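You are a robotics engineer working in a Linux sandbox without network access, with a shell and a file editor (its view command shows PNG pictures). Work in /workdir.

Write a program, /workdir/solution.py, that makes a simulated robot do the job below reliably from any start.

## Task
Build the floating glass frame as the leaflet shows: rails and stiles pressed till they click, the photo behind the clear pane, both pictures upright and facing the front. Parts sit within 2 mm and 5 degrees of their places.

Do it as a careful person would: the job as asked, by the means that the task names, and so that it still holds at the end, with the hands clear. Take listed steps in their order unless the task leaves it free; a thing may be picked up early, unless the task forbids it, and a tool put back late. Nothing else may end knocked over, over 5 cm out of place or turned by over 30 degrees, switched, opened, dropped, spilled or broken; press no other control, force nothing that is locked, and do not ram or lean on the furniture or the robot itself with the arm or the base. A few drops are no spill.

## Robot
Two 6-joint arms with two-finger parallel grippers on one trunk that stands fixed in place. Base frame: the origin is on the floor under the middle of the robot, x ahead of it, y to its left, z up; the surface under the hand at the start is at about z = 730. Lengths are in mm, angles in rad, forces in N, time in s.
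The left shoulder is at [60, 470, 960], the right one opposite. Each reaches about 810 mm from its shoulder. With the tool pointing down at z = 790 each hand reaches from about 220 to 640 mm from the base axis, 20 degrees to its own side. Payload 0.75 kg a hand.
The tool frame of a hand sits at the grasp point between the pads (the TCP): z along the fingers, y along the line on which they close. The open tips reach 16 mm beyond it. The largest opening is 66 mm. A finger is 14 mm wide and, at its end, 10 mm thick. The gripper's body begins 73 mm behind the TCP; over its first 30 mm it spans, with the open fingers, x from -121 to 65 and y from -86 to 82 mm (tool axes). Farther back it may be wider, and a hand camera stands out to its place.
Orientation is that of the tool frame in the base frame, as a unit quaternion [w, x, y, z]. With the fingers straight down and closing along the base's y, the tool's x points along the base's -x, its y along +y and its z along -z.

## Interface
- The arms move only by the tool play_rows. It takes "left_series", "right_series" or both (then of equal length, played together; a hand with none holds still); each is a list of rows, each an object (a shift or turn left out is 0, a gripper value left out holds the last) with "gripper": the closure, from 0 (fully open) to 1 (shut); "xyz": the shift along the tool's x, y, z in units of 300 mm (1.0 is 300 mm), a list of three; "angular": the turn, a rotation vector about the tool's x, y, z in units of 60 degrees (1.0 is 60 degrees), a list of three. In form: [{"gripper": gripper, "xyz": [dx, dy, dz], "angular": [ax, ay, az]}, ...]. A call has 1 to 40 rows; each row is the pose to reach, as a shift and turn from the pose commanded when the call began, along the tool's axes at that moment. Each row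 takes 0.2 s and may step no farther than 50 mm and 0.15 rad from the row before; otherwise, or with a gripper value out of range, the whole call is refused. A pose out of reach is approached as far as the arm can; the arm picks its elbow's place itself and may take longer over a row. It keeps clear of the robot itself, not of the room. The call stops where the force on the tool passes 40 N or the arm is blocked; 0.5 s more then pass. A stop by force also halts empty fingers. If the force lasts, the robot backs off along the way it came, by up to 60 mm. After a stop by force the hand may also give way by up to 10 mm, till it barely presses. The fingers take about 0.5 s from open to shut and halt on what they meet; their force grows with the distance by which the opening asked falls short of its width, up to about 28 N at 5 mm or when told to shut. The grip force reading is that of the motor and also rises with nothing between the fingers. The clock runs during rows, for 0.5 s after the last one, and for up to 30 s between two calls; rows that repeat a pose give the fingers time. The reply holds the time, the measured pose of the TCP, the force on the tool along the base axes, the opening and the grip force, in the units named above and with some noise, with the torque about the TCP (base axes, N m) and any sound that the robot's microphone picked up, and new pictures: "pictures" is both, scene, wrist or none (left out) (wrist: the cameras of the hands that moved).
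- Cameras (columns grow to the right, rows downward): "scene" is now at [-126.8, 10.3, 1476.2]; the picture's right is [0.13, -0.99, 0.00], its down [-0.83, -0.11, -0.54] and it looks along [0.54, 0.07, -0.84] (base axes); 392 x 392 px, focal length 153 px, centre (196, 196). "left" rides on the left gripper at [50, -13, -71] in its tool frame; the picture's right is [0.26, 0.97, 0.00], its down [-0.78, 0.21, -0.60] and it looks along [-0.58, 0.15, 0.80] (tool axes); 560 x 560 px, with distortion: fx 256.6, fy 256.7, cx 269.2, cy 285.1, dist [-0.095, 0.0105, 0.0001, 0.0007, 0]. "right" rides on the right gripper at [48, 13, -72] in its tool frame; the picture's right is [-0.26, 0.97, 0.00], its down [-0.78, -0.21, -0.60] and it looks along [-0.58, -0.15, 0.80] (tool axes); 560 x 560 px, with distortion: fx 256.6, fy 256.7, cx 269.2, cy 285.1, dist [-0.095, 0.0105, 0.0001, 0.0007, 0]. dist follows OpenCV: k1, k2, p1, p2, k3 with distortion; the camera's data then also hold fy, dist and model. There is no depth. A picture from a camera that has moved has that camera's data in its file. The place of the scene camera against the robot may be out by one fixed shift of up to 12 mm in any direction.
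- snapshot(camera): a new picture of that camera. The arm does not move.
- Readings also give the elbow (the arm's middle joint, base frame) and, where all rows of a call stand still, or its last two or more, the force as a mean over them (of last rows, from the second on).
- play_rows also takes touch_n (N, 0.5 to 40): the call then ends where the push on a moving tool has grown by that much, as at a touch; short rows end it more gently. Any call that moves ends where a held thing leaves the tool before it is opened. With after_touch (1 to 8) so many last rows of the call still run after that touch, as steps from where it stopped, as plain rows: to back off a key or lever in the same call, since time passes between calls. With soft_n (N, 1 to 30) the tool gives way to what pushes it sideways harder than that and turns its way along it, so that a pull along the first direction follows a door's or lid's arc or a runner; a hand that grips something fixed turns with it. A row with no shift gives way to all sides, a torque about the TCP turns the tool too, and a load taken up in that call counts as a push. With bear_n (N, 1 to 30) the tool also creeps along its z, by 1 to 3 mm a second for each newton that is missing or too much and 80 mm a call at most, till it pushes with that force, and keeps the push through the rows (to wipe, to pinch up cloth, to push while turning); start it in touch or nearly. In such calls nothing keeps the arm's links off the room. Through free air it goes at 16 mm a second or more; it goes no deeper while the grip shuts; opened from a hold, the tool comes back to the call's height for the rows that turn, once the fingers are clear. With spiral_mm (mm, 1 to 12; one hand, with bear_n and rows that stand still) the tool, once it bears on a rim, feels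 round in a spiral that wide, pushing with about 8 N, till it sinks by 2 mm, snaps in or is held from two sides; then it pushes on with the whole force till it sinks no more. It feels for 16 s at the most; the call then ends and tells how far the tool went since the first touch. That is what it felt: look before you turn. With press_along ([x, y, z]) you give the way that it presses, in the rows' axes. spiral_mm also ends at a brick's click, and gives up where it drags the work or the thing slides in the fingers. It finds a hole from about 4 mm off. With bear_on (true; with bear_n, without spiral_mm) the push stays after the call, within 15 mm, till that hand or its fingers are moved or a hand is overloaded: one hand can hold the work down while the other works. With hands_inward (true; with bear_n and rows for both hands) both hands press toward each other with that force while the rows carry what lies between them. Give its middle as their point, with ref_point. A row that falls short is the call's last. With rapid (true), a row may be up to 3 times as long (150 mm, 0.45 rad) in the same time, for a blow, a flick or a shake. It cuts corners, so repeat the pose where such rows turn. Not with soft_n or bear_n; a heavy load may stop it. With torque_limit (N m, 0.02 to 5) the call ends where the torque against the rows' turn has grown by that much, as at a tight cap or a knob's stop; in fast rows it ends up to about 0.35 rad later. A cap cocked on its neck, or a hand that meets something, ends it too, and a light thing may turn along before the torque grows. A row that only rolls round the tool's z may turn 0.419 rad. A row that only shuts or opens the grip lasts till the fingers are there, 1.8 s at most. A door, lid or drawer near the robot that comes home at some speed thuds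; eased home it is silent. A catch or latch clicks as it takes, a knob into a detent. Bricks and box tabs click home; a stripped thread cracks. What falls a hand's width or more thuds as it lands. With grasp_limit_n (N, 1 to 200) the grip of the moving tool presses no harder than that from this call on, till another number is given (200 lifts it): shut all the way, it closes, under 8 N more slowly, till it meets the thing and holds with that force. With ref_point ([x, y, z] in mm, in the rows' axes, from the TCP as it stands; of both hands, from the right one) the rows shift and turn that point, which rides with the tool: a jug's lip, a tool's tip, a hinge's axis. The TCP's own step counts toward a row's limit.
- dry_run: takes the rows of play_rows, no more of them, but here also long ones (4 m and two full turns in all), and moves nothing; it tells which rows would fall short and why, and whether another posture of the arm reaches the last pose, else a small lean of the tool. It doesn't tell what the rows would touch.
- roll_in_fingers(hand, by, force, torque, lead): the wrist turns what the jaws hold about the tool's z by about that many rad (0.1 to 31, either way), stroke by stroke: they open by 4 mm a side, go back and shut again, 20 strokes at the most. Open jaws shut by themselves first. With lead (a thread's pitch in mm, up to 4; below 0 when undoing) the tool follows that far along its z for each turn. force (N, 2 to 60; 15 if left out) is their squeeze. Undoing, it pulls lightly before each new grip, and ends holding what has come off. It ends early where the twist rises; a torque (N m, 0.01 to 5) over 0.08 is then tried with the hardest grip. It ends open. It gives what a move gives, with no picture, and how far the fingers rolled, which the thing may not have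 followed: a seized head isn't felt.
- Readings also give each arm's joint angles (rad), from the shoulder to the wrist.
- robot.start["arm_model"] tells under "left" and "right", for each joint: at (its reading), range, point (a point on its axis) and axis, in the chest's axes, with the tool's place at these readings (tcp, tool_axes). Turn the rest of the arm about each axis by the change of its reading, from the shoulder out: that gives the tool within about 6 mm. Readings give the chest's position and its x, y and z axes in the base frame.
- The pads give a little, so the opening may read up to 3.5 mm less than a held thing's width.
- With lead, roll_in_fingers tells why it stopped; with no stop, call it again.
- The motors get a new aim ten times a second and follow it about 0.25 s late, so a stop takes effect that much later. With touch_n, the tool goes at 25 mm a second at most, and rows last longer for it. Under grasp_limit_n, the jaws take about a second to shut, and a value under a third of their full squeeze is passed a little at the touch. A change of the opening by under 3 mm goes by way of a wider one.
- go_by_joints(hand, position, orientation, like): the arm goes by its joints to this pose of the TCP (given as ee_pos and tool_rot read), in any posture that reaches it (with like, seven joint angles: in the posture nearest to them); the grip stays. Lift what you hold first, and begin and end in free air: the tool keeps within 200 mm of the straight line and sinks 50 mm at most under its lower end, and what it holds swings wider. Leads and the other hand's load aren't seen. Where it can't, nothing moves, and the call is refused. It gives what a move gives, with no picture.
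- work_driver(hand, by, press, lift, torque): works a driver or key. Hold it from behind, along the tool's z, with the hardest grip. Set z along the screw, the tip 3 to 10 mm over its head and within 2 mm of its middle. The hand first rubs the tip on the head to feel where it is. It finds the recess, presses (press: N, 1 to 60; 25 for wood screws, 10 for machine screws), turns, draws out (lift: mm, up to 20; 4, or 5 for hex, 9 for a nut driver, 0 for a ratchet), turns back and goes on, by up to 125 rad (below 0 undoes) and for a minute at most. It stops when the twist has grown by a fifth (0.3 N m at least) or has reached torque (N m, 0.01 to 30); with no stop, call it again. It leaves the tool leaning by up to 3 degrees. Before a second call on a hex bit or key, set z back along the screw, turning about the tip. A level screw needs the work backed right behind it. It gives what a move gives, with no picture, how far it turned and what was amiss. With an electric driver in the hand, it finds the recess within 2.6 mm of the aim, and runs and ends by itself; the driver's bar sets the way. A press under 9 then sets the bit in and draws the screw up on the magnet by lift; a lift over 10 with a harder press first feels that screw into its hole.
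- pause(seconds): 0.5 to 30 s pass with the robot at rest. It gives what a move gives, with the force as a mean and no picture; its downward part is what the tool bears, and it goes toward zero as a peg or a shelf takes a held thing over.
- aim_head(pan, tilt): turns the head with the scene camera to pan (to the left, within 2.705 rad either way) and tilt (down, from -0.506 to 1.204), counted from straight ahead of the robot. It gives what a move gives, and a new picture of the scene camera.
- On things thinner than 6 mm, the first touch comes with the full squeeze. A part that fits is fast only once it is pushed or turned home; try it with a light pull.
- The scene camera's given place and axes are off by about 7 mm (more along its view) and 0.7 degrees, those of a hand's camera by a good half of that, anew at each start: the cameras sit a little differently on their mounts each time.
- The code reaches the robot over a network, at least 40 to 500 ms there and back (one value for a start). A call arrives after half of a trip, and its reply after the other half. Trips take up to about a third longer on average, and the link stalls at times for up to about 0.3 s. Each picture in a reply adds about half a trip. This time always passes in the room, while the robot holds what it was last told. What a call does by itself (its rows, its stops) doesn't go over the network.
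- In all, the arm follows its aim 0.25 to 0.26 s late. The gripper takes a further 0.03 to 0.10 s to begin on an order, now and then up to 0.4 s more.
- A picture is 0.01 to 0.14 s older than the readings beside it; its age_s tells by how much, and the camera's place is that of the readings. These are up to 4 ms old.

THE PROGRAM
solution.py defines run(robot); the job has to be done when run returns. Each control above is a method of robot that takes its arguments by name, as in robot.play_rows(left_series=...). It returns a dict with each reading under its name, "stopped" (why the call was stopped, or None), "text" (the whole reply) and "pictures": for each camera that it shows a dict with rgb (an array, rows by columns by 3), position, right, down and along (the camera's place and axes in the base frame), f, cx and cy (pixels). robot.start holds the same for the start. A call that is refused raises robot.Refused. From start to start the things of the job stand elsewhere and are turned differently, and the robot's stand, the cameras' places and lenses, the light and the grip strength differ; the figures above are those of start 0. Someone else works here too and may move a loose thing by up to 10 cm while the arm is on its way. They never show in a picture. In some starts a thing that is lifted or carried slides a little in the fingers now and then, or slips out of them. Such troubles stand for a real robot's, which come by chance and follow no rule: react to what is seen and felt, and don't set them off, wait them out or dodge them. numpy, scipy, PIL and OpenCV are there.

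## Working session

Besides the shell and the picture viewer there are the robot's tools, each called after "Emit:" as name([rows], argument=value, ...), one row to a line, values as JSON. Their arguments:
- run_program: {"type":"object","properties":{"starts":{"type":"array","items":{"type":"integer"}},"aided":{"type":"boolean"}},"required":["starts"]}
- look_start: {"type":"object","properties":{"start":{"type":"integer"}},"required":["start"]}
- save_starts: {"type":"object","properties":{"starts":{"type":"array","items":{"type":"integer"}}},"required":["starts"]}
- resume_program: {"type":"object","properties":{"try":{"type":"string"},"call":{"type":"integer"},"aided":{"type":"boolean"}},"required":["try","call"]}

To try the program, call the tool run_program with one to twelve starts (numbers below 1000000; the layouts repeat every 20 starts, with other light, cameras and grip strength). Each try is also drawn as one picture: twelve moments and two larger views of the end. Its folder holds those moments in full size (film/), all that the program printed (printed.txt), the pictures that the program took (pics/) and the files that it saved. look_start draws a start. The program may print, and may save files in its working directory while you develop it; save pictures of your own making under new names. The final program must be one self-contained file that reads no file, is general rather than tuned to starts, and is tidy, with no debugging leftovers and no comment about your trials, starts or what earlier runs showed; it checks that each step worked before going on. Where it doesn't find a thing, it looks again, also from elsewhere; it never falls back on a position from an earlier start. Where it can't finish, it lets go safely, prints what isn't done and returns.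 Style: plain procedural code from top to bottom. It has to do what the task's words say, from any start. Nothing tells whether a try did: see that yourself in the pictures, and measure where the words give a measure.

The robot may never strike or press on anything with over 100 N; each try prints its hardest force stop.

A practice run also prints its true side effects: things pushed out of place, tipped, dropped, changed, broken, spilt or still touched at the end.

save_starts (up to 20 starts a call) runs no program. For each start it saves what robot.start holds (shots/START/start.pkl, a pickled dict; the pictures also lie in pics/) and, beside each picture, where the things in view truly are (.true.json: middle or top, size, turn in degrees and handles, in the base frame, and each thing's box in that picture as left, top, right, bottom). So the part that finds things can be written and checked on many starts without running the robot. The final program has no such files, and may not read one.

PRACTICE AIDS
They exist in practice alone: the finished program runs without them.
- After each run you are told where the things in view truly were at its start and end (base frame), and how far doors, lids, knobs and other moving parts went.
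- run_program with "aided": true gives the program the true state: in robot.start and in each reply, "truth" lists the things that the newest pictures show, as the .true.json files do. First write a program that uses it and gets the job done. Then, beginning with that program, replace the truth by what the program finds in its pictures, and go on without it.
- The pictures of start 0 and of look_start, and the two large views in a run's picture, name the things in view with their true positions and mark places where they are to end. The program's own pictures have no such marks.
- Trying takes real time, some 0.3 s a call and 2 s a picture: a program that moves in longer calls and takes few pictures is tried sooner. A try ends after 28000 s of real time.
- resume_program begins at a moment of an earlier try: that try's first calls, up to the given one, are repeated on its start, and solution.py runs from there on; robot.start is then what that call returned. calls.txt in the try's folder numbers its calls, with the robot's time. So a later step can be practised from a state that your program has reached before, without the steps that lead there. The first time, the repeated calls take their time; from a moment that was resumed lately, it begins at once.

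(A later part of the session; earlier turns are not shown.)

```bash
cd /workdir && cat src/3vis.py src/4arm.py
```

```text
# ---------------------------------------------------------------- fitting shapes to the edges in pictures


def node(T, cov=None, parent=None, form=None):
    """A pose on a parent node, with its covariance and the shape that it carries."""
    return {"T": T, "cov": cov, "parent": parent, "shape": form}


def chain(n):
    return [] if n is None else chain(n["parent"]) + [n]


def where(n):
    return n["T"] if n["parent"] is None else where(n["parent"]) @ n["T"]


def camera_pose(picture):
    axes = np.c_[picture["right"], picture["down"], picture["along"]]
    return pose(picture["position"], Rotation.from_matrix(axes).as_matrix())


def make_view(picture, camera_node):
    return {"image": cv2.GaussianBlur(picture["rgb"].astype(np.float32), (0, 0), .5) + 12, "node": camera_node,
            "f": np.array([picture["f"], picture.get("fy", picture["f"])]),
            "centre": np.array([picture["cx"], picture["cy"]]) - .5, "dist": np.array(picture.get("dist", np.zeros(5)))}


def project(view, points):
    """Pixels of points given in the camera's frame; far off the picture for what it cannot see."""
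    xy = points[:, :2] / np.maximum(points[:, 2:], 1e-3)
    r2 = np.sum(xy * xy, axis=1, keepdims=True)
    k1, k2, p1, p2 = view["dist"][:4]
    bent = xy * (1 + k1 * r2 + k2 * r2 * r2) + 2 * xy * (xy @ [p2, p1])[:, None] + r2 * [p2, p1]
    return np.where(r2 < 4.5, bent * view["f"] + view["centre"], -1e4)


def in_picture(view, pixels):
    return (pixels > 5).all(1) & (pixels < view["image"].shape[0] - 6).all(1)


def cast(things, origin, rays):
    """What rays from a point meet first: distance, material, surface normal and index of the thing."""
    count = len(rays)
    depth, material = np.full(count, np.inf), np.full(count, UNKNOWN)
    normal, owner = np.zeros((count, 3)), np.full(count, -1)
    for index, thing in enumerate(things):
        T, form = where(thing), thing["shape"]
        start, ways = apply(inv(T), origin), rays @ T[:3, :3]
        planes = form["planes"].transpose(1, 0, 2)
        slope = planes[..., :3] @ ways.T
        slope[slope == 0] = 1e-9
        reach = (planes[..., 3] - planes[..., :3] @ start)[..., None] / slope
        entries = np.where(slope < 0, reach, -np.inf)
        enter, leave = entries.max(0), np.where(slope > 0, reach, np.inf).min(0)
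        enter[(enter > leave) | (enter < 1)] = np.inf
        distance = enter.min(0)
        nearer = np.flatnonzero(distance < depth)
        block = enter[:, nearer].argmin(0)
        depth[nearer], owner[nearer] = distance[nearer], index
        material[nearer] = form["materials"][block]
        normal[nearer] = planes[entries[:, block, nearer].argmax(0), block, :3] @ T[:3, :3].T
        if form["hollow"] is not None:
            spot = start + ways[nearer] * distance[nearer, None]
            inside = ((spot > form["hollow"][0] + .02) & (spot < form["hollow"][1] - .02)).all(1)
            material[nearer[inside]] = HOLLOW
    return depth, material, normal, owner


def in_sight(view, things, points):
    """Which of the points lie in the picture with none of the things before them."""
    camera = where(view["node"])
    rays = points - camera[:3, 3]
    depth = cast(things, camera[:3, 3], unit(rays))[0]
    return in_picture(view, project(view, apply(inv(camera), points))) & (depth > np.linalg.norm(rays, axis=1) - 2)


def visible_edges(view, things):
    """Points on the things' edges that the view should show, with the step in colour to expect at each."""
    camera = where(view["node"])
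    parts = []
    for index, thing in enumerate(things):
        T, form = where(thing), thing["shape"]
        points, tangents = apply(T, form["points"]), form["tangents"] @ T[:3, :3].T
        sideways = unit(np.cross(points - camera[:3, 3], tangents))
        probe = np.full(len(points), .8 if form["materials"][0] == GLASS else .05)
        parts.append((points + form["radii"][:, None] * sideways, tangents, sideways, np.abs(form["radii"]), probe,
                      np.full(len(points), index), form["lines"] + 1000 * index))
    parts = [np.concatenate(p) for p in zip(*parts)]
    shown = in_picture(view, project(view, apply(inv(camera), parts[0])))
    points, tangents, sideways, radius, probe, owner, line = (p[shown] for p in parts)
    pixels = project(view, apply(inv(camera), points))
    along = project(view, apply(inv(camera), points + .1 * tangents)) - pixels
    rays = points - camera[:3, 3]
    distance = np.linalg.norm(rays, axis=1)
    aside = sideways * (probe * distance / view["f"][0] + .25 * radius)[:, None]
    (da, ma, na, oa), (db, mb, nb, ob) = (cast(things, camera[:3, 3], unit(rays + s * aside)) for s in (1, -1))
    slack = 1 + 3 * radius + 2 * probe
    keep = (np.minimum(da, db) > distance - slack) & (ma != HAND) & (mb != HAND)
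    keep &= np.linalg.norm(along, axis=1) * distance / view["f"][0] > .02
    keep &= ((oa == owner) & (da < distance + 2 * slack)) | ((ob == owner) & (db < distance + 2 * slack))
    keep &= ((ma != mb) | (np.sum(na * nb, axis=1) < .8)) & ((ma != HOLLOW) | (mb != HOLLOW))
    step = COLOURS[ma] - COLOURS[mb]
    step -= .7 * step.mean(1, keepdims=True)
    green = (ma == GLASS).astype(float) - (mb == GLASS)
    step = np.where(green[:, None] != 0, green[:, None] * [-1.6, 1.1, .5], unit(step))
    signed = ma != mb
    step[~signed] = 3 ** -.5
    edges = {"points": points, "pixels": pixels, "across": unit(along[:, ::-1] * [-1, 1]), "owner": owner,
             "line": line, "signed": signed, "plain": signed & ~FAINT[ma, mb] & ~FAINT[mb, ma], "step": step}
    return {key: value[keep] for key, value in edges.items()}


def edge_candidates(view, edges, reach):
    """For each edge point the best colour steps across it within reach: their offsets (px) and strengths."""
    offsets = np.arange(-reach - 2, reach + 2.1, .5)
    across = edges["across"]
    profile = 0
    for slide in (-1.5, 0, 1.5):
        at = edges["pixels"] + slide * across[:, ::-1] * [-1, 1]
        grid = (at[:, None] + offsets[None, :, None] * across[:, None]).astype(np.float32)
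        profile = profile + cv2.remap(view["image"], grid, None, cv2.INTER_CUBIC, borderMode=cv2.BORDER_REPLICATE) / 3
    rise = profile[:, 4:] - profile[:, :-4]
    level = (profile[:, 4:] + profile[:, :-4]) / 2
    contrast = np.einsum("nsc,nc->ns", rise / level, edges["step"])
    slope = np.einsum("nsc,nc->ns", rise, edges["step"] / level.mean(1))
    flip = np.where(edges["signed"][:, None], 1, np.sign(contrast))
    contrast, slope = contrast * flip, slope * flip
    left, mid, right = slope[:, :-2], slope[:, 1:-1], slope[:, 2:]
    peak = np.where((mid > left) & (mid >= right), np.maximum(contrast[:, 1:-1], 0), 0)
    best = np.argsort(-peak, axis=1)[:, :2 + int(reach // 3)]
    left, mid, right, peak = (np.take_along_axis(a, best, 1) for a in (left, mid, right, peak))
    place = offsets[3:-3][best] + .25 * (left - right) / np.minimum(left - 2 * mid + right, -1e-9)
    return np.where(peak > 0, place, 0), peak ** 2 / (peak ** 2 + .12 ** 2) * np.where(edges["signed"], 1, .6)[:, None]


def edge_jacobian(view, edges, things, free):
    """How far each edge point moves across its edge (px) when the free nodes move."""
    camera = where(view["node"])
    local = apply(inv(camera), edges["points"])
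    gradient = np.stack([np.sum((project(view, local + .01 * axis) - edges["pixels"]) * edges["across"], axis=1) / .01
                         for axis in (X, Y, Z)], axis=1) @ camera[:3, :3].T
    J = np.zeros((len(local), 6 * len(free)))
    for k, n in enumerate(free):
        carries = np.array([any(n is c for c in chain(t)) for t in things], float)[edges["owner"]]
        carries -= any(n is c for c in chain(view["node"]))
        T = where(n)
        g = gradient @ T[:3, :3] * carries[:, None]
        J[:, 6 * k:6 * k + 6] = np.c_[g, np.cross(apply(inv(T), edges["points"]), g)]
    return J


def edge_trust(lines):
    """The weight of each edge point: points on one line share much of their error."""
    _, line, members = np.unique(lines, return_inverse=True, return_counts=True)
    return 1 / (.3 ** 2 + members[line] * .2 ** 2)


def agreement(residuals, place, strength, width):
    """Per point and candidate: how well it bears out the given offsets of the edge points."""
    return strength * np.exp(-.5 * ((residuals[..., None] - place) / width) ** 2)


def coarse_search(J, place, strength, mean, cov):
    """The change of the poses that most edge points agree on, by sampling ever closer to the best samples."""
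    pick = RNG.permutation(len(J))[:300]
    J, place, strength = J[pick], place[pick], strength[pick]
    root = np.linalg.cholesky(cov)
    _, effect, ways = np.linalg.svd(J @ root, full_matrices=False)
    ways = root @ ways[:int(np.clip(np.sum(effect > 8), 1, 14))].T
    grid = np.arange(-70, 70.1, .5)
    centre, scatter = np.zeros(ways.shape[1]), np.eye(ways.shape[1])
    for width in (4, 3, 2.5, 2, 1.6, 1.3, 1.1, 1):
        table = np.log1p(4 * agreement(grid[:, None], place, strength, width).max(2)).T.astype(np.float32)
        trials = centre + RNG.standard_normal((1500, len(centre))) @ np.linalg.cholesky(scatter).T
        trials[0], trials[1] = centre, 0
        cells = np.clip(np.rint((trials @ (J @ ways).T + J @ mean + 70) * 2), 0, len(grid) - 1).astype(int)
        cost = 1.5 * np.sum(trials ** 2, axis=1) - table[np.arange(len(J)), cells].sum(1) * 260 / max(len(J), 100)
        best = trials[np.argsort(cost)[:40]]
        centre = best[:10].mean(0)
        scatter = .8 * np.cov(best.T) + .1 * scatter
    return mean + ways @ best[0]


def joint_covariance(nodes):
    cov = np.zeros((6 * len(nodes),) * 2)
    for k, n in enumerate(nodes):
        cov[6 * k:6 * k + 6, 6 * k:6 * k + 6] = n["cov"]
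    return cov


def fit(views, things, free):
    """Move the free nodes so that the things' edges lie on the pictures' edges; update their covariances.

    Returns for each thing how many of its edge points were found, how many should show, and how many might."""
    start, prior = [n["T"] for n in free], joint_covariance(free)
    precision, reach = np.linalg.inv(prior), None
    while reach != 3:
        found = [(v, e) for v in views for e in [visible_edges(v, things)] if len(e["owner"])]
        if not found:
            return np.zeros((len(things), 3))
        J = np.vstack([edge_jacobian(v, e, things, free) for v, e in found])
        if reach is None:
            reach = int(np.clip(2.5 * np.sqrt(np.percentile(np.sum(J @ prior * J, axis=1), 90)), 5, 60))
        else:
            reach = 14 if reach > 20 else 5 if reach > 5 else 3
        place, strength = (np.vstack(a) for a in zip(*[edge_candidates(v, e, reach) for v, e in found]))
        trust = np.concatenate([edge_trust(e["line"]) for _, e in found])
        back = np.concatenate([twist(inv(n["T"]) @ T) for n, T in zip(free, start)])
        change = coarse_search(J, place, strength, back, prior) if reach > 5 else np.zeros(len(back))
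        for width in (2.5, 2, 1.5, 1.2, 1, 1, .8, .8) if reach > 3 else (.8, .7, .6, .6, .6):
            votes = agreement(J @ change, place, strength, width)
            total = votes.sum(1) + 1e-9
            weight = total / (total + .25) * trust
            information = precision + J.T @ (J * weight[:, None])
            change = np.linalg.solve(information, precision @ back + J.T @ (weight * (votes * place).sum(1) / total))
        for k, n in enumerate(free):
            n["T"] = n["T"] @ from_twist(change[6 * k:6 * k + 6])
    cov = np.linalg.inv(information)
    for k, n in enumerate(free):
        n["cov"] = cov[6 * k:6 * k + 6, 6 * k:6 * k + 6]
    owner, signed, plain = (np.concatenate([e[key] for _, e in found]) for key in ("owner", "signed", "plain"))
    hit = signed & (agreement(J @ change, place, strength, .8).max(1) > .2)
    return np.stack([np.bincount(owner[m], minlength=len(things)) for m in (hit, hit | plain, signed)], axis=1)


def save(nodes):
    return [(n, n["T"], n["cov"]) for n in nodes]


def restore(saved, doubt=1):
    for n, T, cov in saved:
        n["T"], n["cov"] = T, cov * doubt ** 2


def best_fit(views, things, free, good, doubts=(1, 2, 4)):
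    """Fit again, trusting the present poses ever less, until the counts are good; keep the best fit."""
    before, tries = save(free), []
    for doubt in doubts:
        restore(before, doubt)
        counts = fit(views, things, free)
        tries.append((good(counts), counts[:, 0].sum() * doubt ** -.03, counts, save(free)))
        if tries[-1][0]:
            break
    _, _, counts, after = max(tries, key=lambda t: t[:2])
    restore(after)
    return counts


# ---------------------------------------------------------------- the arms: geometry and what is learnt of it

SHOULDERS = {"left": shift(60, 470, 960), "right": shift(60, -470, 960)}
LINKS = [(2, 0, 0), (1, 0, 0), (1, 60, 300), (2, 0, 300), (1, 0, 0), (2, 0, 0)]    # axis, offset along x and z
UPPER_ARM, FOREARM, TOOL = np.hypot(60, 300), 300, shift(z=199.8)
LOWEST, HIGHEST = np.array([-1.9, -1.3, .42, -2.85, .28, -2.85]), np.array([1.9, 1.12, 2.75, 2.85, 2.05, 2.85])
RESTING = {"left": np.array([-.15, -.45, 1.9, 0, 1.5, 0]), "right": np.array([.15, -.45, 1.9, 0, 1.5, 0])}
STIFFNESS = np.array([150, 230, 280, 70, 90, 8])    # of the joints, in N m a radian
WORK_CENTRE = shift(500, 0, 760)
# How an arm may differ from its readings: joint offsets, bending under its weight, joint errors that change on the
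# way, the pose of its stand against the plinth, and the pose of the tool on the wrist.
WANDER = np.radians([.1, .12, .15, .3, .3, .3])
ARM_DOUBT = np.r_[np.radians([.7, .7, .9, 2, 2, 3]), np.radians([0, .3, .5, 1.5, 1.5, 0]), WANDER,
                  12, 12, 4, np.radians([.1, .1, 1.2]), 3, 3, 3, np.radians([1, 1, 1])] + 1e-6
ARM, THING = {}, {}


def frames(geometry, q):
    """The frames of the six joints and of the tool."""
    T, poses = geometry[0], []
    for (axis, x, z), c, s in zip(LINKS, np.cos(q), np.sin(q)):
        T = T @ np.array([[c, -s, 0, x], [s, c, 0, 0], [0, 0, 1, z], [0, 0, 0, 1]] if axis == 2 else
                         [[c, 0, s, x], [0, 1, 0, 0], [-s, 0, c, z], [0, 0, 0, 1]])
        poses.append(T)
    return poses + [T @ geometry[1]]


def angles(geometry, T):
    """The joint angles that put the tool at T, or as near to it as the arm reaches."""
    T = inv(geometry[0]) @ T @ inv(geometry[1])
    x, y, z = T[:3, 3]
    reach = min(np.sqrt(x * x + y * y + z * z), UPPER_ARM + FOREARM - .01)
    upper, lower = (np.arccos(np.clip((a * a + reach * reach - b * b) / (2 * a * reach), -1, 1))
                    for a, b in ((UPPER_ARM, FOREARM), (FOREARM, UPPER_ARM)))
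    heading, lean = np.arctan2(y, x), np.arctan2(np.hypot(x, y), z)
    M = (turn(Z, np.degrees(heading)) @ turn(Y, np.degrees(lean + lower))).T @ T
    shoulder = lean - upper - np.arctan2(60, 300)
    return np.array([heading, shoulder, lean + lower - shoulder, np.arctan2(M[1, 2], M[0, 2]),
                     np.arccos(np.clip(M[2, 2], -1, 1)), np.arctan2(M[2, 1], -M[2, 0])])


def nominal(hand):
    return SHOULDERS[hand], TOOL


def learnt(hand, errors):
    return WORK_CENTRE @ from_twist(errors[18:24]) @ inv(WORK_CENTRE) @ SHOULDERS[hand], TOOL @ from_twist(errors[24:])


def bend(hand, q, errors):
    """True joint angles less those that are read."""
    joints = frames(nominal(hand), q)
    weight = apply(joints[-1], [0, 0, -110])
    load = [np.cross(weight - T[:3, 3], -Z) @ T[:3, axis] / 300 for T, (axis, _, _) in zip(joints, LINKS)]
    return errors[:6] + errors[6:12] * load + errors[12:18]


def as_read(hand, q):
    read = q
    for _ in range(3):
        read = q - bend(hand, read, ARM[hand]["errors"])
    return read


def true_tool(hand, errors):
    read = ARM[hand]["read"]
    return frames(learnt(hand, errors), read + bend(hand, read, errors))[-1]


def tool(hand):
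    return ARM[hand]["tool"]["T"]


def posture(hand, T):
    """True joint angles for a tool pose, or None where it is not well within reach."""
    q = angles(ARM[hand]["geometry"], T)
    return q if (q > LOWEST).all() and (q < HIGHEST).all() else None


def take_reading(hand, T=None):
    """Bring an arm's true posture up to date, with a newly read tool pose if there is one."""
    arm = ARM[hand]
    if T is not None:
        read = angles(nominal(hand), T)
        keep = np.exp(-np.abs(read - arm.get("read", read)).sum() / 1.5)
        fade = np.r_[np.ones(12), np.full(6, keep), np.ones(12)]
        arm["read"], arm["errors"], arm["doubt"] = read, arm["errors"] * fade, arm["doubt"] * np.outer(fade, fade)
        arm["doubt"][12:18, 12:18] += np.diag(WANDER ** 2) * (1 - keep ** 2)
    arm["geometry"] = learnt(hand, arm["errors"])
    arm["q"] = arm["read"] + bend(hand, arm["read"], arm["errors"])
    arm["tool"]["T"] = frames(arm["geometry"], arm["q"])[-1]


def predict_tool(hand):
    """Give the tool's node the covariance that the arm's errors imply; return their effect on the tool."""
    arm = ARM[hand]
    arm["doubt"] += np.diag(np.r_[np.zeros(12), WANDER * .15, .1, .1, .05, 0, 0, 2e-4, np.zeros(6)] ** 2)
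    back = inv(tool(hand))
    effect = np.stack([twist(back @ true_tool(hand, arm["errors"] + 1e-4 * e)) / 1e-4 for e in np.eye(30)], axis=1)
    arm["tool"]["cov"] = effect @ arm["doubt"] @ effect.T + spread(.02, .01)
    return effect, arm["tool"]["cov"]


def learn_arm(hand, effect, prior):
    """Kalman step: take over into the arm's errors what the pictures made of the tool's node."""
    arm = ARM[hand]
    gain = arm["doubt"] @ effect.T @ np.linalg.inv(prior)
    for _ in range(3):
        arm["errors"] = arm["errors"] + gain @ twist(inv(true_tool(hand, arm["errors"])) @ tool(hand))
    arm["doubt"] = arm["doubt"] - gain @ (prior - arm["tool"]["cov"]) @ gain.T
    take_reading(hand)


# ---------------------------------------------------------------- keeping clear of things


def body(solids):
    """Solids made ready for distance queries: their planes, and points along their edges."""
    ends = np.array(solids)[:, CORNER_PAIRS].reshape(-1, 2, 3)
    counts = np.minimum(np.linalg.norm(ends[:, 0] - ends[:, 1], axis=1) // 14, 14).astype(int) + 2
    edge = np.repeat(np.arange(len(ends)), counts)
    share = (np.arange(len(edge)) - (np.cumsum(counts) - counts)[edge]) / (counts[edge] - 1)
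    points = ends[edge, 0] + share[:, None] * (ends[edge, 1] - ends[edge, 0])
    return planes_of(solids).transpose(1, 0, 2).astype(np.float32), np.unique(points, axis=0)


def distance(points, planes):
    """A lower bound on the least distance between some points and some solids."""
    if not len(points):
        return np.inf
    return float((planes[..., :3] @ points.T.astype(np.float32) - planes[..., 3:]).max(0).min())


def held(hand):
    return [name for name, thing in THING.items() if thing["parent"] is ARM[hand]["tool"]]


def holder(name):
    return next((hand for hand in HANDS if name in held(hand)), None)


def bulk(name, T=None):
    return [apply(where(THING[name]) if T is None else T, solid) for solid in SHAPES[name]["bulk"]]


def carried(hand):
    """The hand and what it holds, in the tool's frame."""
    return hand_solids(ARM[hand]["opening"]) + [s for name in held(hand) for s in bulk(name, THING[name]["T"])]


def arm_solids(hand, q):
    joints = frames(ARM[hand]["geometry"], q)
    return [apply(joints[1], box(-45, 105, -45, 45, 0, 345)), apply(joints[2], box(-45, 45, -45, 45, 0, 335))] + \
           [apply(joints[-1], solid) for solid in carried(hand)]


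def surroundings(without=()):
    """The robot's own stand, the table, the leaflet, whatever lies beside the board, and the things not in a hand."""
    solids = [box(-400, 190, -650, 650, 0, 836), box(-260, -100, -70, 70, 0, 1600)]
    solids += [apply(T, box(-190, 70, -70, 70, -130, 45)) for T in SHOULDERS.values()]
    solids.append(box(0, 1500, -1500, 1500, 0, BOARD_TOP - 9))
    if "board" in THING:
        beyond = [box(250, 900, -1500, 1500, -9, 275), box(50, 900, -1500, -450, -9, 45)]
        solids += [apply(where(THING["board"]), solid) for solid in beyond]
    return solids + [s for name in THING if name not in [*without, *held("left"), *held("right")] for s in bulk(name)]


def obstacles(hand, without=(), extra=()):
    return body(surroundings(without) + arm_solids(OTHER[hand], ARM[OTHER[hand]]["q"]) + list(extra))


def clearance(hand, q, mover, world):
    """The least distance between the world and the arm with the mover on its wrist."""
    joints = frames(ARM[hand]["geometry"], q)
    near = apply(inv(joints[-1]), world[1])
    forearm = joints[2][:3, 3] + np.outer(np.arange(7) * 50, joints[2][:3, 2])
    return min(distance(apply(joints[-1], mover[1]), world[0]), distance(forearm, world[0]) - 50,
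               distance(near[np.sum(near * near, axis=1) < 290 ** 2], mover[0]))


def way_length(a, b):
    return float(np.linalg.norm((a - b) * [550, 550, 400, 170, 230, 140]))


def route(hand, goal, margin=30):
    """A short way of postures to the goal that gains room as it leaves either end; None if there is none."""
    arm = ARM[hand]
    mover, world = body(carried(hand)), obstacles(hand)
    stops = [arm["q"], goal]
    room = [clearance(hand, q, mover, world) for q in stops]
    for q in stops[:2] * 40:
        T = frames(arm["geometry"], q)[-1]
        out = shift(*RNG.normal([-15, 0, 70], [35, 35, 55])) @ T @ shift(z=-RNG.uniform(0, 70))
        stops.append(posture(hand, out) if RNG.random() < .7 else
                     np.clip((stops[0] + goal) / 2 + RNG.normal([0, -.3, 0, 0, .1, 0], .35), LOWEST, HIGHEST))
    stops = [q for q in stops if q is not None]
    known = {}

    def is_free(leg):
        if leg not in known:
            a, b = stops[leg[0]], stops[leg[1]]
            samples = np.linspace(a, b, int(way_length(a, b) / 22) + 2)[1:]
            known[leg] = all(clearance(hand, q, mover, world) >=
                             min(margin, *(r - 3 + .1 * way_length(q, end) for r, end in zip(room, stops)))
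                             for q in samples[RNG.permutation(len(samples))])
        return known[leg]

    length = np.array([[way_length(a, b) for b in stops] for a in stops])
    ways = [(0, *via, 1) for n in range(3) for via in itertools.permutations(range(2, len(stops)), n)]
    for way in sorted(ways, key=lambda w: sum(length[leg] + 30 for leg in zip(w, w[1:]))):
        legs = list(zip(way, way[1:]))
        if all(known.get(leg, True) for leg in legs) and all(map(is_free, legs[::2] + legs[1::2])):
            return [stops[k] for k in way]
    return None


# ---------------------------------------------------------------- moving

ROBOT = {}


class Trouble(Exception):
    """A step did not work out."""


class Missing(Trouble):
    """A part is not where it was thought to be."""


def call(control, **arguments):
    """Use one of the robot's controls and take its readings."""
    reply = getattr(ROBOT["robot"], control)(**arguments)
    note_readings(reply)
    for line in reply["text"].splitlines():
        if line.startswith("heard"):
            ROBOT["clicks"] += line.count("snap") + line.count("click") - line.count("pop")
    return reply


def note_readings(reply):
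    for hand in HANDS:
        if hand + "_ee_pos" in reply:
            w, x, y, z = reply[hand + "_tool_rot"]
            take_reading(hand, pose(reply[hand + "_ee_pos"], Rotation.from_quat([x, y, z, w]).as_matrix()))
            ARM[hand]["opening"] = reply[hand + "_opening"]


def lead(hand, read, side):
    """How far the command must lie beyond a posture, against sag and friction, when the joints turn to this side."""
    reach = np.hypot(*(frames(nominal(hand), read)[-1] - SHOULDERS[hand])[:2, 3])
    return np.radians([0, (290 - reach) / 370, .3, 0, -.15, 0] + side * [.1, .35 + reach / 880, .21, .13, .1, .16])


def send(hand, commands, **options):
    """Command the arm to postures, one a row. Returns the reply, in which a row that fell short counts as a stop."""
    arm = ARM[hand]
    poses = [frames(nominal(hand), arm["command"])[-1]]
    for a, b in zip([arm["command"], *commands], commands):
        mm, degrees = apart(poses[-1], frames(nominal(hand), b)[-1])
        parts = int(max(mm / 46, degrees / 7.8, np.abs(b - a).max() / .25)) + 1
        poses += [frames(nominal(hand), q)[-1] for q in np.linspace(a, b, parts + 1)[1:]]
    for first in range(0, len(poses) - 1, 40):
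        steps = [twist(inv(poses[first]) @ T) for T in poses[first + 1:first + 41]]
        rows = [{"xyz": (d[:3] / 300).tolist(), "angular": (d[3:] / (np.pi / 3)).tolist()} for d in steps]
        reply = call("play_rows", **{hand + "_series": rows}, **options)
        if reply["stopped"] or "out of reach" in reply["text"]:
            arm["command"] = arm["read"] + lead(hand, arm["read"], np.zeros(6))
            return reply
    arm["command"] = commands[-1]
    return reply


def play(hand, postures, touching=False, **options):
    """Lead the arm through true postures, one a row. The joints end unstrained, so that they do not creep."""
    arm = ARM[hand]
    commands, last, side = [], arm["read"], arm["side"]
    for read in [as_read(hand, q) for q in postures]:
        turning = np.abs(read - last) > np.radians([.03, .04, .05, .12, .12, .12])
        side, last = np.where(turning, np.sign(read - last), side), np.where(turning, read, last)
        commands.append(read + lead(hand, read, side))
    commands += [commands[-1], read + lead(hand, read, .4 * side)]
    reply = send(hand, commands, **options)
    if arm["command"] is commands[-1] and not touching:    # what the arm missed by is made up for from now on
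        arm["command"] = arm["read"] + lead(hand, arm["read"], .4 * side)
    arm["side"] = side
    return reply


def bear(hand, steps, spot, jiggle=0.0):
    """Push through a spot of the tool's frame, in steps of (tool pose, force), one a row; then ease off.

    The soft joints are strained so as to give just that force. Jiggling them frees them of their friction."""
    commands = []
    for k, (T, force) in enumerate(steps):
        q = angles(ARM[hand]["geometry"], T)
        joints, read = frames(ARM[hand]["geometry"], q), as_read(hand, q)
        torque = np.array([np.cross(apply(T, spot) - J[:3, 3], force) @ J[:3, axis] / 1000
                           for J, (axis, _, _) in zip(joints, LINKS)])
        side = np.sign(angles(ARM[hand]["geometry"], shift(z=-1) @ T) - q)
        side = jiggle * RNG.choice([-1, 1], 6) if jiggle and k < len(steps) - 2 else side
        commands.append(read + lead(hand, read, side) + torque / STIFFNESS)
    reply = send(hand, commands)
    ARM[hand]["side"] = side
    return reply


def ease_off(hand):
    """Take the strain out of an arm where it stands."""
    read = ARM[hand]["read"]
    send(hand, list(np.linspace(ARM[hand]["command"], read + lead(hand, read, .4 * ARM[hand]["side"]), 4)[1:]))


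def paced(hand, stops, pace):
    """Postures along a way, a row apart, that start and end slowly."""
    fine = np.vstack([np.linspace(a, b, 10, endpoint=False) for a, b in zip(stops, stops[1:])] + [stops[-1]])
    poses = [frames(ARM[hand]["geometry"], q)[-1] for q in fine]
    cost = np.cumsum([0] + [np.max(np.divide(apart(a, b), [pace, pace / 6])) + 1e-6 for a, b in zip(poses, poses[1:])])
    t = np.linspace(0, 1, int(1.2 * cost[-1]) + 3)[1:]
    at = (t - .25 * np.sin(2 * np.pi * t) / (2 * np.pi)) * cost[-1]
    return np.stack([np.interp(at, cost, joint) for joint in fine.T], axis=1)


def make_way(hand, postures):
    """Take the other arm aside if it is empty and near where this one is to go."""
    other = OTHER[hand]
    coming = body([solid for q in postures for solid in arm_solids(hand, q)])
    if not held(other) and clearance(other, ARM[other]["q"], body(carried(other)), coming) < 45:
        travel(other, RESTING[other])


def travel(hand, goal):
    """Go to a posture through free air."""
    stops = route(hand, goal)
    if stops is None and goal is not RESTING[hand] and not held(OTHER[hand]):
        travel(OTHER[hand], RESTING[OTHER[hand]])
    stops = stops or route(hand, goal) or route(hand, goal, 12)
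    if stops is None:
        raise Trouble(f"the {hand} arm finds no free way")
    reply = play(hand, paced(hand, stops, 34 if held(hand) else 42))
    if reply["stopped"]:
        raise Trouble(f"the {hand} arm was stopped: {reply['stopped']}")


def glide(hand, goal, pace=12.0, **options):
    """Take the tool along a straight line, by pace mm a row."""
    start = tool(hand)
    d = twist(inv(start) @ goal)
    rows = int(np.max(np.divide(apart(start, goal), [pace, pace / 4]))) + 1
    return play(hand, [angles(ARM[hand]["geometry"], start @ from_twist(d * (k + 1) / rows)) for k in range(rows)],
                **options)


def settle(hand, goal, spots=((0, 0, 0),), within=(1, 1, 1.5), tries=4):
    """Correct the tool in free air till some spots (in its frame) are within so many mm along x, y and z."""
    for _ in range(tries):
        if (np.abs(apply(tool(hand), spots) - apply(goal, spots)) < within).all():
            return True
        glide(hand, goal)
    return bool((np.abs(apply(tool(hand), spots) - apply(goal, spots)) < within).all())


def set_grip(hand, opening, **options):
    return call("play_rows", **{hand + "_series": [{"gripper": float(np.clip(1 - opening / 66, 0, 1))}]}, **options)
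```

```bash
cd /workdir && cat src/5see.py
```

```text
# ---------------------------------------------------------------- looking


def calibrate_camera(hand, picture):
    """Where the camera truly sits on the hand, from the two fingers in its picture."""
    fingers = [node(shift(y=side * ARM[hand]["opening"] / 2), form=finger_shape(side)) for side in (-1, 1)]
    s = -1 if hand == "left" else 1
    axes = {"right": [-s * .256, .967, 0], "down": [-.776, -s * .205, -.598], "along": [-.577, -s * .153, .802]}
    camera = node(camera_pose({"position": [48.4, s * 12.9, -72.1], **axes}), spread((5, 5, 7), .3))
    best_fit([make_view(picture, camera)], fingers, [camera], lambda c: c[:, 0].sum() > .75 * c[:, 1].sum(),
             (1, 1, 1, 1.3, 1.3, 1.6))
    ARM[hand]["camera"] = node(camera["T"], parent=ARM[hand]["tool"])
    ARM[hand]["mount as read"] = inv(frames(nominal(hand), ARM[hand]["read"])[-1]) @ camera_pose(picture)
    ARM[hand]["view"] = make_view(picture, ARM[hand]["camera"])


def robot_nodes():
    """The robot, as things that hide others."""
    nodes = [node(np.eye(4), form=shape([(s, HAND) for s in surroundings()[:4]]))]
    for hand, arm in ARM.items():
        links = [apply(inv(tool(hand)), solid) for solid in arm_solids(hand, arm["q"])[:2]]
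        nodes.append(node(np.eye(4), None, arm["tool"],
                          shape([(s, HAND) for s in hand_solids(arm["opening"], 1.5) + links])))
    return nodes


def loosen(name, mm, degrees):
    """Allow for a thing having moved: anyhow in a hand, else on the surface that bears it."""
    thing = THING[name]
    flat = 1 if thing["parent"] is not None else np.array([1, 1, .1])
    thing["cov"] = thing["cov"] + spread(mm * flat, degrees * (1.1 - flat if np.ndim(flat) else 1), where(thing))


def shows(count):
    """Whether enough of a thing's expected edge points were found."""
    return count[0] >= 15 and count[0] >= .5 * count[1]


def snapshots(hands):
    for hand in hands:
        picture = call("snapshot", camera=hand)["pictures"][hand]
        take_reading(hand, camera_pose(picture) @ inv(ARM[hand]["mount as read"]))
        ARM[hand]["view"] = make_view(picture, ARM[hand]["camera"])
    return [ARM[hand]["view"] for hand in hands]


def interpret(views, wanted=()):
    """Fit arms and things to the views. Returns, by name, the found and the expected edge points of each thing."""
    names = list(THING)
    for name in names:
        if name in held("left") + held("right"):
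            loosen(name, .3, .3)
        elif THING[name]["parent"] is not THING["plinth"]:
            loosen(name, *((.02, .01) if name == "plinth" else (.3, .15)))
    priors = {hand: predict_tool(hand) for hand in HANDS}
    before = {name: save([THING[name]]) for name in names}
    free = [ARM[hand]["tool"] for hand in HANDS] + list(THING.values())

    def good(counts):
        return shows(counts.sum(0)) and all(shows(counts[names.index(name)]) for name in wanted)

    counts = best_fit(views, list(THING.values()) + robot_nodes(), free, good, (1, 1.5, 2.5, 4))
    for name, count in zip(names, counts):
        near = min(apart(where(view["node"]), where(THING[name]))[0] for view in views) < 380
        if not (shows(count) and (near or name in [*wanted, "board"])):
            restore(before[name])
    for hand in HANDS:
        if shows(counts.sum(0)) and counts[:, 0].sum() > 60:
            learn_arm(hand, *priors[hand])
        take_reading(hand)
    return dict(zip(names, counts))


def look(hands, wanted=()):
    """Take new pictures with these hands. Returns whether they show the wanted things where they were expected."""
    counts = interpret(snapshots(hands), wanted)
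    return all(shows(counts[name]) for name in wanted)


def dark_patches(view, hiding, region, size, patch, colour, count, least):
    """Poses of the rectangles of a given size that stand out darkest in a colour in a level region, best first."""
    cell = 4
    xs, ys = (np.arange(-s / 2, s / 2, cell) for s in size)
    grid = np.stack([*np.meshgrid(xs, ys, indexing="ij"), np.zeros((len(xs), len(ys)))], axis=2)
    points = apply(region, grid.reshape(-1, 3))
    pixels = project(view, apply(inv(where(view["node"])), points)).reshape(len(xs), len(ys), 2).astype(np.float32)
    light = cv2.remap(np.log(view["image"]) @ np.float32(colour), pixels, None, cv2.INTER_LINEAR)
    seen = in_sight(view, hiding, points).reshape(light.shape)
    if seen.sum() < 100:
        return []
    light[~seen] = np.median(light[seen])
    half = int(np.hypot(*patch) / 2 + 24) // cell
    offsets = np.stack(np.mgrid[-half:half + 1, -half:half + 1], axis=2) * cell
    yaws, scores = np.arange(-90, 90, 5), []
    for yaw in yaws:
        local = offsets @ turn(Z, yaw)[:2, :2]
        beyond = (np.abs(local) - np.divide(patch, 2)).max(2)
        rim = (beyond > 6) & (beyond < 22)
        inside, *sides = (cv2.filter2D(light, -1, (m / m.sum()).astype(np.float32))
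                          for m in (beyond < 0, rim & (local[..., 0] > 0), rim & (local[..., 0] < 0)))
        scores.append((np.min(sides, axis=0) + np.mean(sides, axis=0)) / 2 - inside)
    best, turned = np.max(scores, axis=0), np.argmax(scores, axis=0)
    found = []
    while len(found) < count and best.max() > least:
        at = np.unravel_index(best.argmax(), best.shape)
        T = pose(grid[at]) @ turn(Z, yaws[turned[at]])
        found.append(region @ T)
        best[(np.abs(apply(inv(T), grid)[..., :2]) < np.multiply(patch, .8) + 6).all(2)] = 0
    return found


def find_kit(picture):
    """Find the plinth and the board with its stands in a picture of the scene camera."""
    view, tries = make_view(picture, node(camera_pose(picture))), []
    hiding, top = robot_nodes(), BOARD_TOP + PLINTH_HEIGHT
    for T in dark_patches(view, hiding, shift(520, 0, top), (640, 1000), (110, 220), (-1, 2.5, -1), 3, .1) * 2:
        kit = {"plinth": node(T, spread((8, 8, 6), (.3, .3, 3)), form=SHAPES["plinth"])}
        kit["board"] = node(shift(-50, 0, -PLINTH_HEIGHT), spread((15, 15, .1), (0, 0, 1.5)), kit["plinth"],
                            SHAPES["board"])
        for name, (x, y) in STANDS.items():
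            kit[name] = node(shift(x, y, 4) @ turn(Y, -1.2), spread((.7, 2, .5), (.2, 1.2, .4)), kit["board"], SHAPES[name])
        counts = fit([view], list(kit.values()) + hiding, [kit["plinth"], kit["board"]])
        tries.append((np.sum(counts @ [3, -2, 0]), shows(counts[0]), kit))
    _, found, kit = max(tries, key=lambda t: t[0], default=(0, False, None))
    if found:
        T = kit["plinth"]["T"]
        kit["plinth"]["T"] = shift(T[0, 3], T[1, 3], top) @ turn(Z, np.degrees(np.arctan2(T[1, 0], T[0, 0])))
        kit["plinth"]["cov"] = spread(.05, .02)
        kit["board"].update(T=where(kit["board"]), parent=None, cov=spread((6, 6, .3), (.05, .05, 1)))
        THING.update(kit)
    return found


def black_patches(view):
    """Where a view shows what may be rails or stiles lying on the board, other than those that are known."""
    region, hiding = where(THING["board"]) @ shift(z=14), list(THING.values()) + robot_nodes()
    known = body([s for name in THING if name != "board" for s in bulk(name)] + bulk("board")[1:])[0]
    return [T for T in dark_patches(view, hiding, region, (360, 810), (30, 134), (1, .5, -.5), 6, .45)
            if distance(T[None, :3, 3], known) > 16]


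def end_match(view, stile, others):
    """How well the colours around a stile's two ends agree with its tenon and dowel, from 0 to 2."""
    camera, score = where(view["node"]), 0
    grid = np.mgrid[-15:16, -15:16].reshape(2, -1).T
    for end in apply(where(stile), [[0, 0, -6], [0, 0, STILE_LENGTH + 5]]):
        points = end + grid @ camera[:3, :2].T
        pixels = project(view, apply(inv(camera), points)).astype(np.float32)
        material = cast([stile] + others, camera[:3, 3], unit(points - camera[:3, 3]))[1].reshape(31, 31)
        light = cv2.erode(np.isin(material, (PALE, BOARD, UNKNOWN)).astype(np.uint8), np.ones((5, 5)))
        used = (light.ravel() > 0) & in_picture(view, pixels)
        pale = cv2.GaussianBlur((material == PALE).astype(float), (0, 0), 1).ravel()[used]
        if pale.sum() > 8:
            colour = np.log(cv2.remap(view["image"], pixels[None], None, cv2.INTER_LINEAR)[0][used])
            terms = np.c_[colour, grid[used], np.ones(len(pale))]
            score += 1 - np.var(terms @ np.linalg.lstsq(terms, pale, rcond=None)[0] - pale) / np.var(pale)
    return score


def identify(view, patch):
    """Which black part lies at a patch: its node, or None where the view does not tell for sure."""
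    others = list(THING.values()) + robot_nodes()
    ends = apply(patch, box(-10, 10, -74, 74, 0, 10))
    if in_sight(view, others, ends).sum() < 7 or apart(where(view["node"]), patch)[0] > 400:
        return None
    parts, counts = [], []
    for form, lie in LYING:
        T = patch @ shift(z=-14) @ lie
        parts.append(node(T, spread((6, 6, .4), (.3, .3, 3), T), form=form))
        counts.append(best_fit([view], parts[-1:] + others, parts[-1:], lambda c: c[0, 0] > .9 * c[0, 1], (1, 1.6))[0])
    (bottom, top, stile), (found, expected, possible) = parts, np.transpose(counts) + 1e-3
    flipped = node(stile["T"] @ shift(z=STILE_LENGTH) @ turn(Y, 180), stile["cov"], form=STILE)
    matches = [end_match(view, guess, others) for guess in (stile, flipped)]
    if found[2] > .75 * expected[2] and max(matches) > 1.1:
        return (stile, flipped)[int(np.argmax(matches))] if abs(matches[0] - matches[1]) > .3 else None
    if found[0] > .8 * possible[0] and found[0] > 80:
        return bottom
    if found[1] > .88 * expected[1] and found[1] > 50 and found[2] < .82 * expected[2] and found[0] < .65 * possible[0]:
        return top
    return None


def view_from(hand, T):
    """The view that the hand's camera would have with the tool at T, and the hand that would be in it."""
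    base = node(T, spread(2, .7))
    return ({**ARM[hand]["view"], "node": node(ARM[hand]["camera"]["T"], parent=base)},
            node(np.eye(4), None, base, ARM[hand]["open hand"]))


def go_and_face(hand, spot, distances, worth, extra=()):
    """Take an empty hand to where its camera gets the view of a spot that is worth the most."""
    if ARM[hand]["opening"] < 60:
        set_grip(hand, 66)
    mover, world = body(carried(hand)), obstacles(hand, extra=extra)
    candidates = []
    for _ in range(4000):
        T = pose(spot) @ aim(RNG.uniform(-180, 180), RNG.uniform(0, 85), RNG.uniform(-180, 180))
        candidates.append(posture(hand, T @ shift(RNG.uniform(-10, 60), 0, -RNG.uniform(*distances))))
    candidates = [q for q in candidates if q is not None]
    candidates.sort(key=lambda q: way_length(q, ARM[hand]["q"]) * RNG.uniform(.3, 1))
    free = list(itertools.islice((q for q in candidates if clearance(hand, q, mover, world) > 30), 70))
    if not free:
        raise Trouble(f"the {hand} hand finds no place to look from")
    scores = [worth(*view_from(hand, frames(ARM[hand]["geometry"], q)[-1])) - way_length(q, ARM[hand]["q"]) / 5000
              for q in free]
    travel(hand, free[int(np.argmax(scores))])


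def overlook(hand, patch):
    """Go to where the hand's camera shows a patch of the board whole, with what lies around it and the plinth."""
    spot = patch[:3, 3]
    whole = apply(patch, RNG.uniform(-1, 1, (80, 3)) * [28, 95, 14])
    area = spot + RNG.uniform(-1, 1, (80, 3)) * [100, 130, 0]
    anchor = apply(where(THING["plinth"]), SHAPES["plinth"]["points"][::12] * [1, 1, 0])
    hiding = list(THING.values()) + robot_nodes()[2 - HANDS.index(hand):][:1]

    def worth(view, own_hand):
        steep = -unit(spot - where(view["node"])[:3, 3])[2]
        shares = [in_sight(view, hiding + [own_hand], points).mean() for points in (whole, area, anchor)]
        return np.dot(shares, [3, 1, .4]) + steep

    go_and_face(hand, spot, (170, 260), worth)


def search_board(hints=()):
    """Find the rails and stiles that are not known, looking closely at one dark patch after the other."""
    hands = [hand for hand in HANDS if not held(hand)]
    hints = [*hints, *black_patches(make_view(*scene_picture()))]
    for attempt in range(14):
        if all(name in THING for name in RAILS + STILES):
            return
        board = where(THING["board"])
        hint = hints.pop(0) if hints else board @ shift(RNG.uniform(-110, 20), (250, -250, 0)[attempt % 3], 14)
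        hand = min(hands, key=lambda h: apart(SHOULDERS[h], hint)[0])
        overlook(hand, hint)
        view, = snapshots([hand])
        interpret([view])
        patches = black_patches(view)
        for patch in patches + patches[::-1]:
            hints = [T for T in hints if apart(T, patch)[0] > 35]
            if any(apart(patch, pose(bulk(name)[0].mean(0)))[0] < 30 for name in THING):
                continue
            part = identify(view, patch)
            wanting = [name for name in RAILS + STILES if part and name not in THING and SHAPES[name] is part["shape"]]
            if wanting:
                THING[wanting[0]] = part
            else:
                hints.append(patch)
    raise Trouble("not all rails and stiles are to be found")


def scene_picture():
    picture = call("snapshot", camera="scene")["pictures"]["scene"]
    return picture, node(camera_pose(picture))


def get_bearings(robot):
    """Calibrate the cameras and find every part."""
    ROBOT.update(robot=robot, clicks=0)
    THING.clear()
    for hand in HANDS:
        ARM[hand] = {"errors": np.zeros(30), "doubt": np.diag(ARM_DOUBT ** 2), "tool": node(np.eye(4)),
                     "side": np.zeros(6), "open hand": shape([(s, HAND) for s in hand_solids(66, 1.5)])}
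    note_readings(robot.start)
    for hand in HANDS:
        ARM[hand]["command"] = ARM[hand]["read"] + lead(hand, ARM[hand]["read"], np.zeros(6))
        calibrate_camera(hand, robot.start["pictures"][hand])
    if not find_kit(robot.start["pictures"]["scene"]):
        raise Trouble("the plinth is not to be seen")
    search_board()
```

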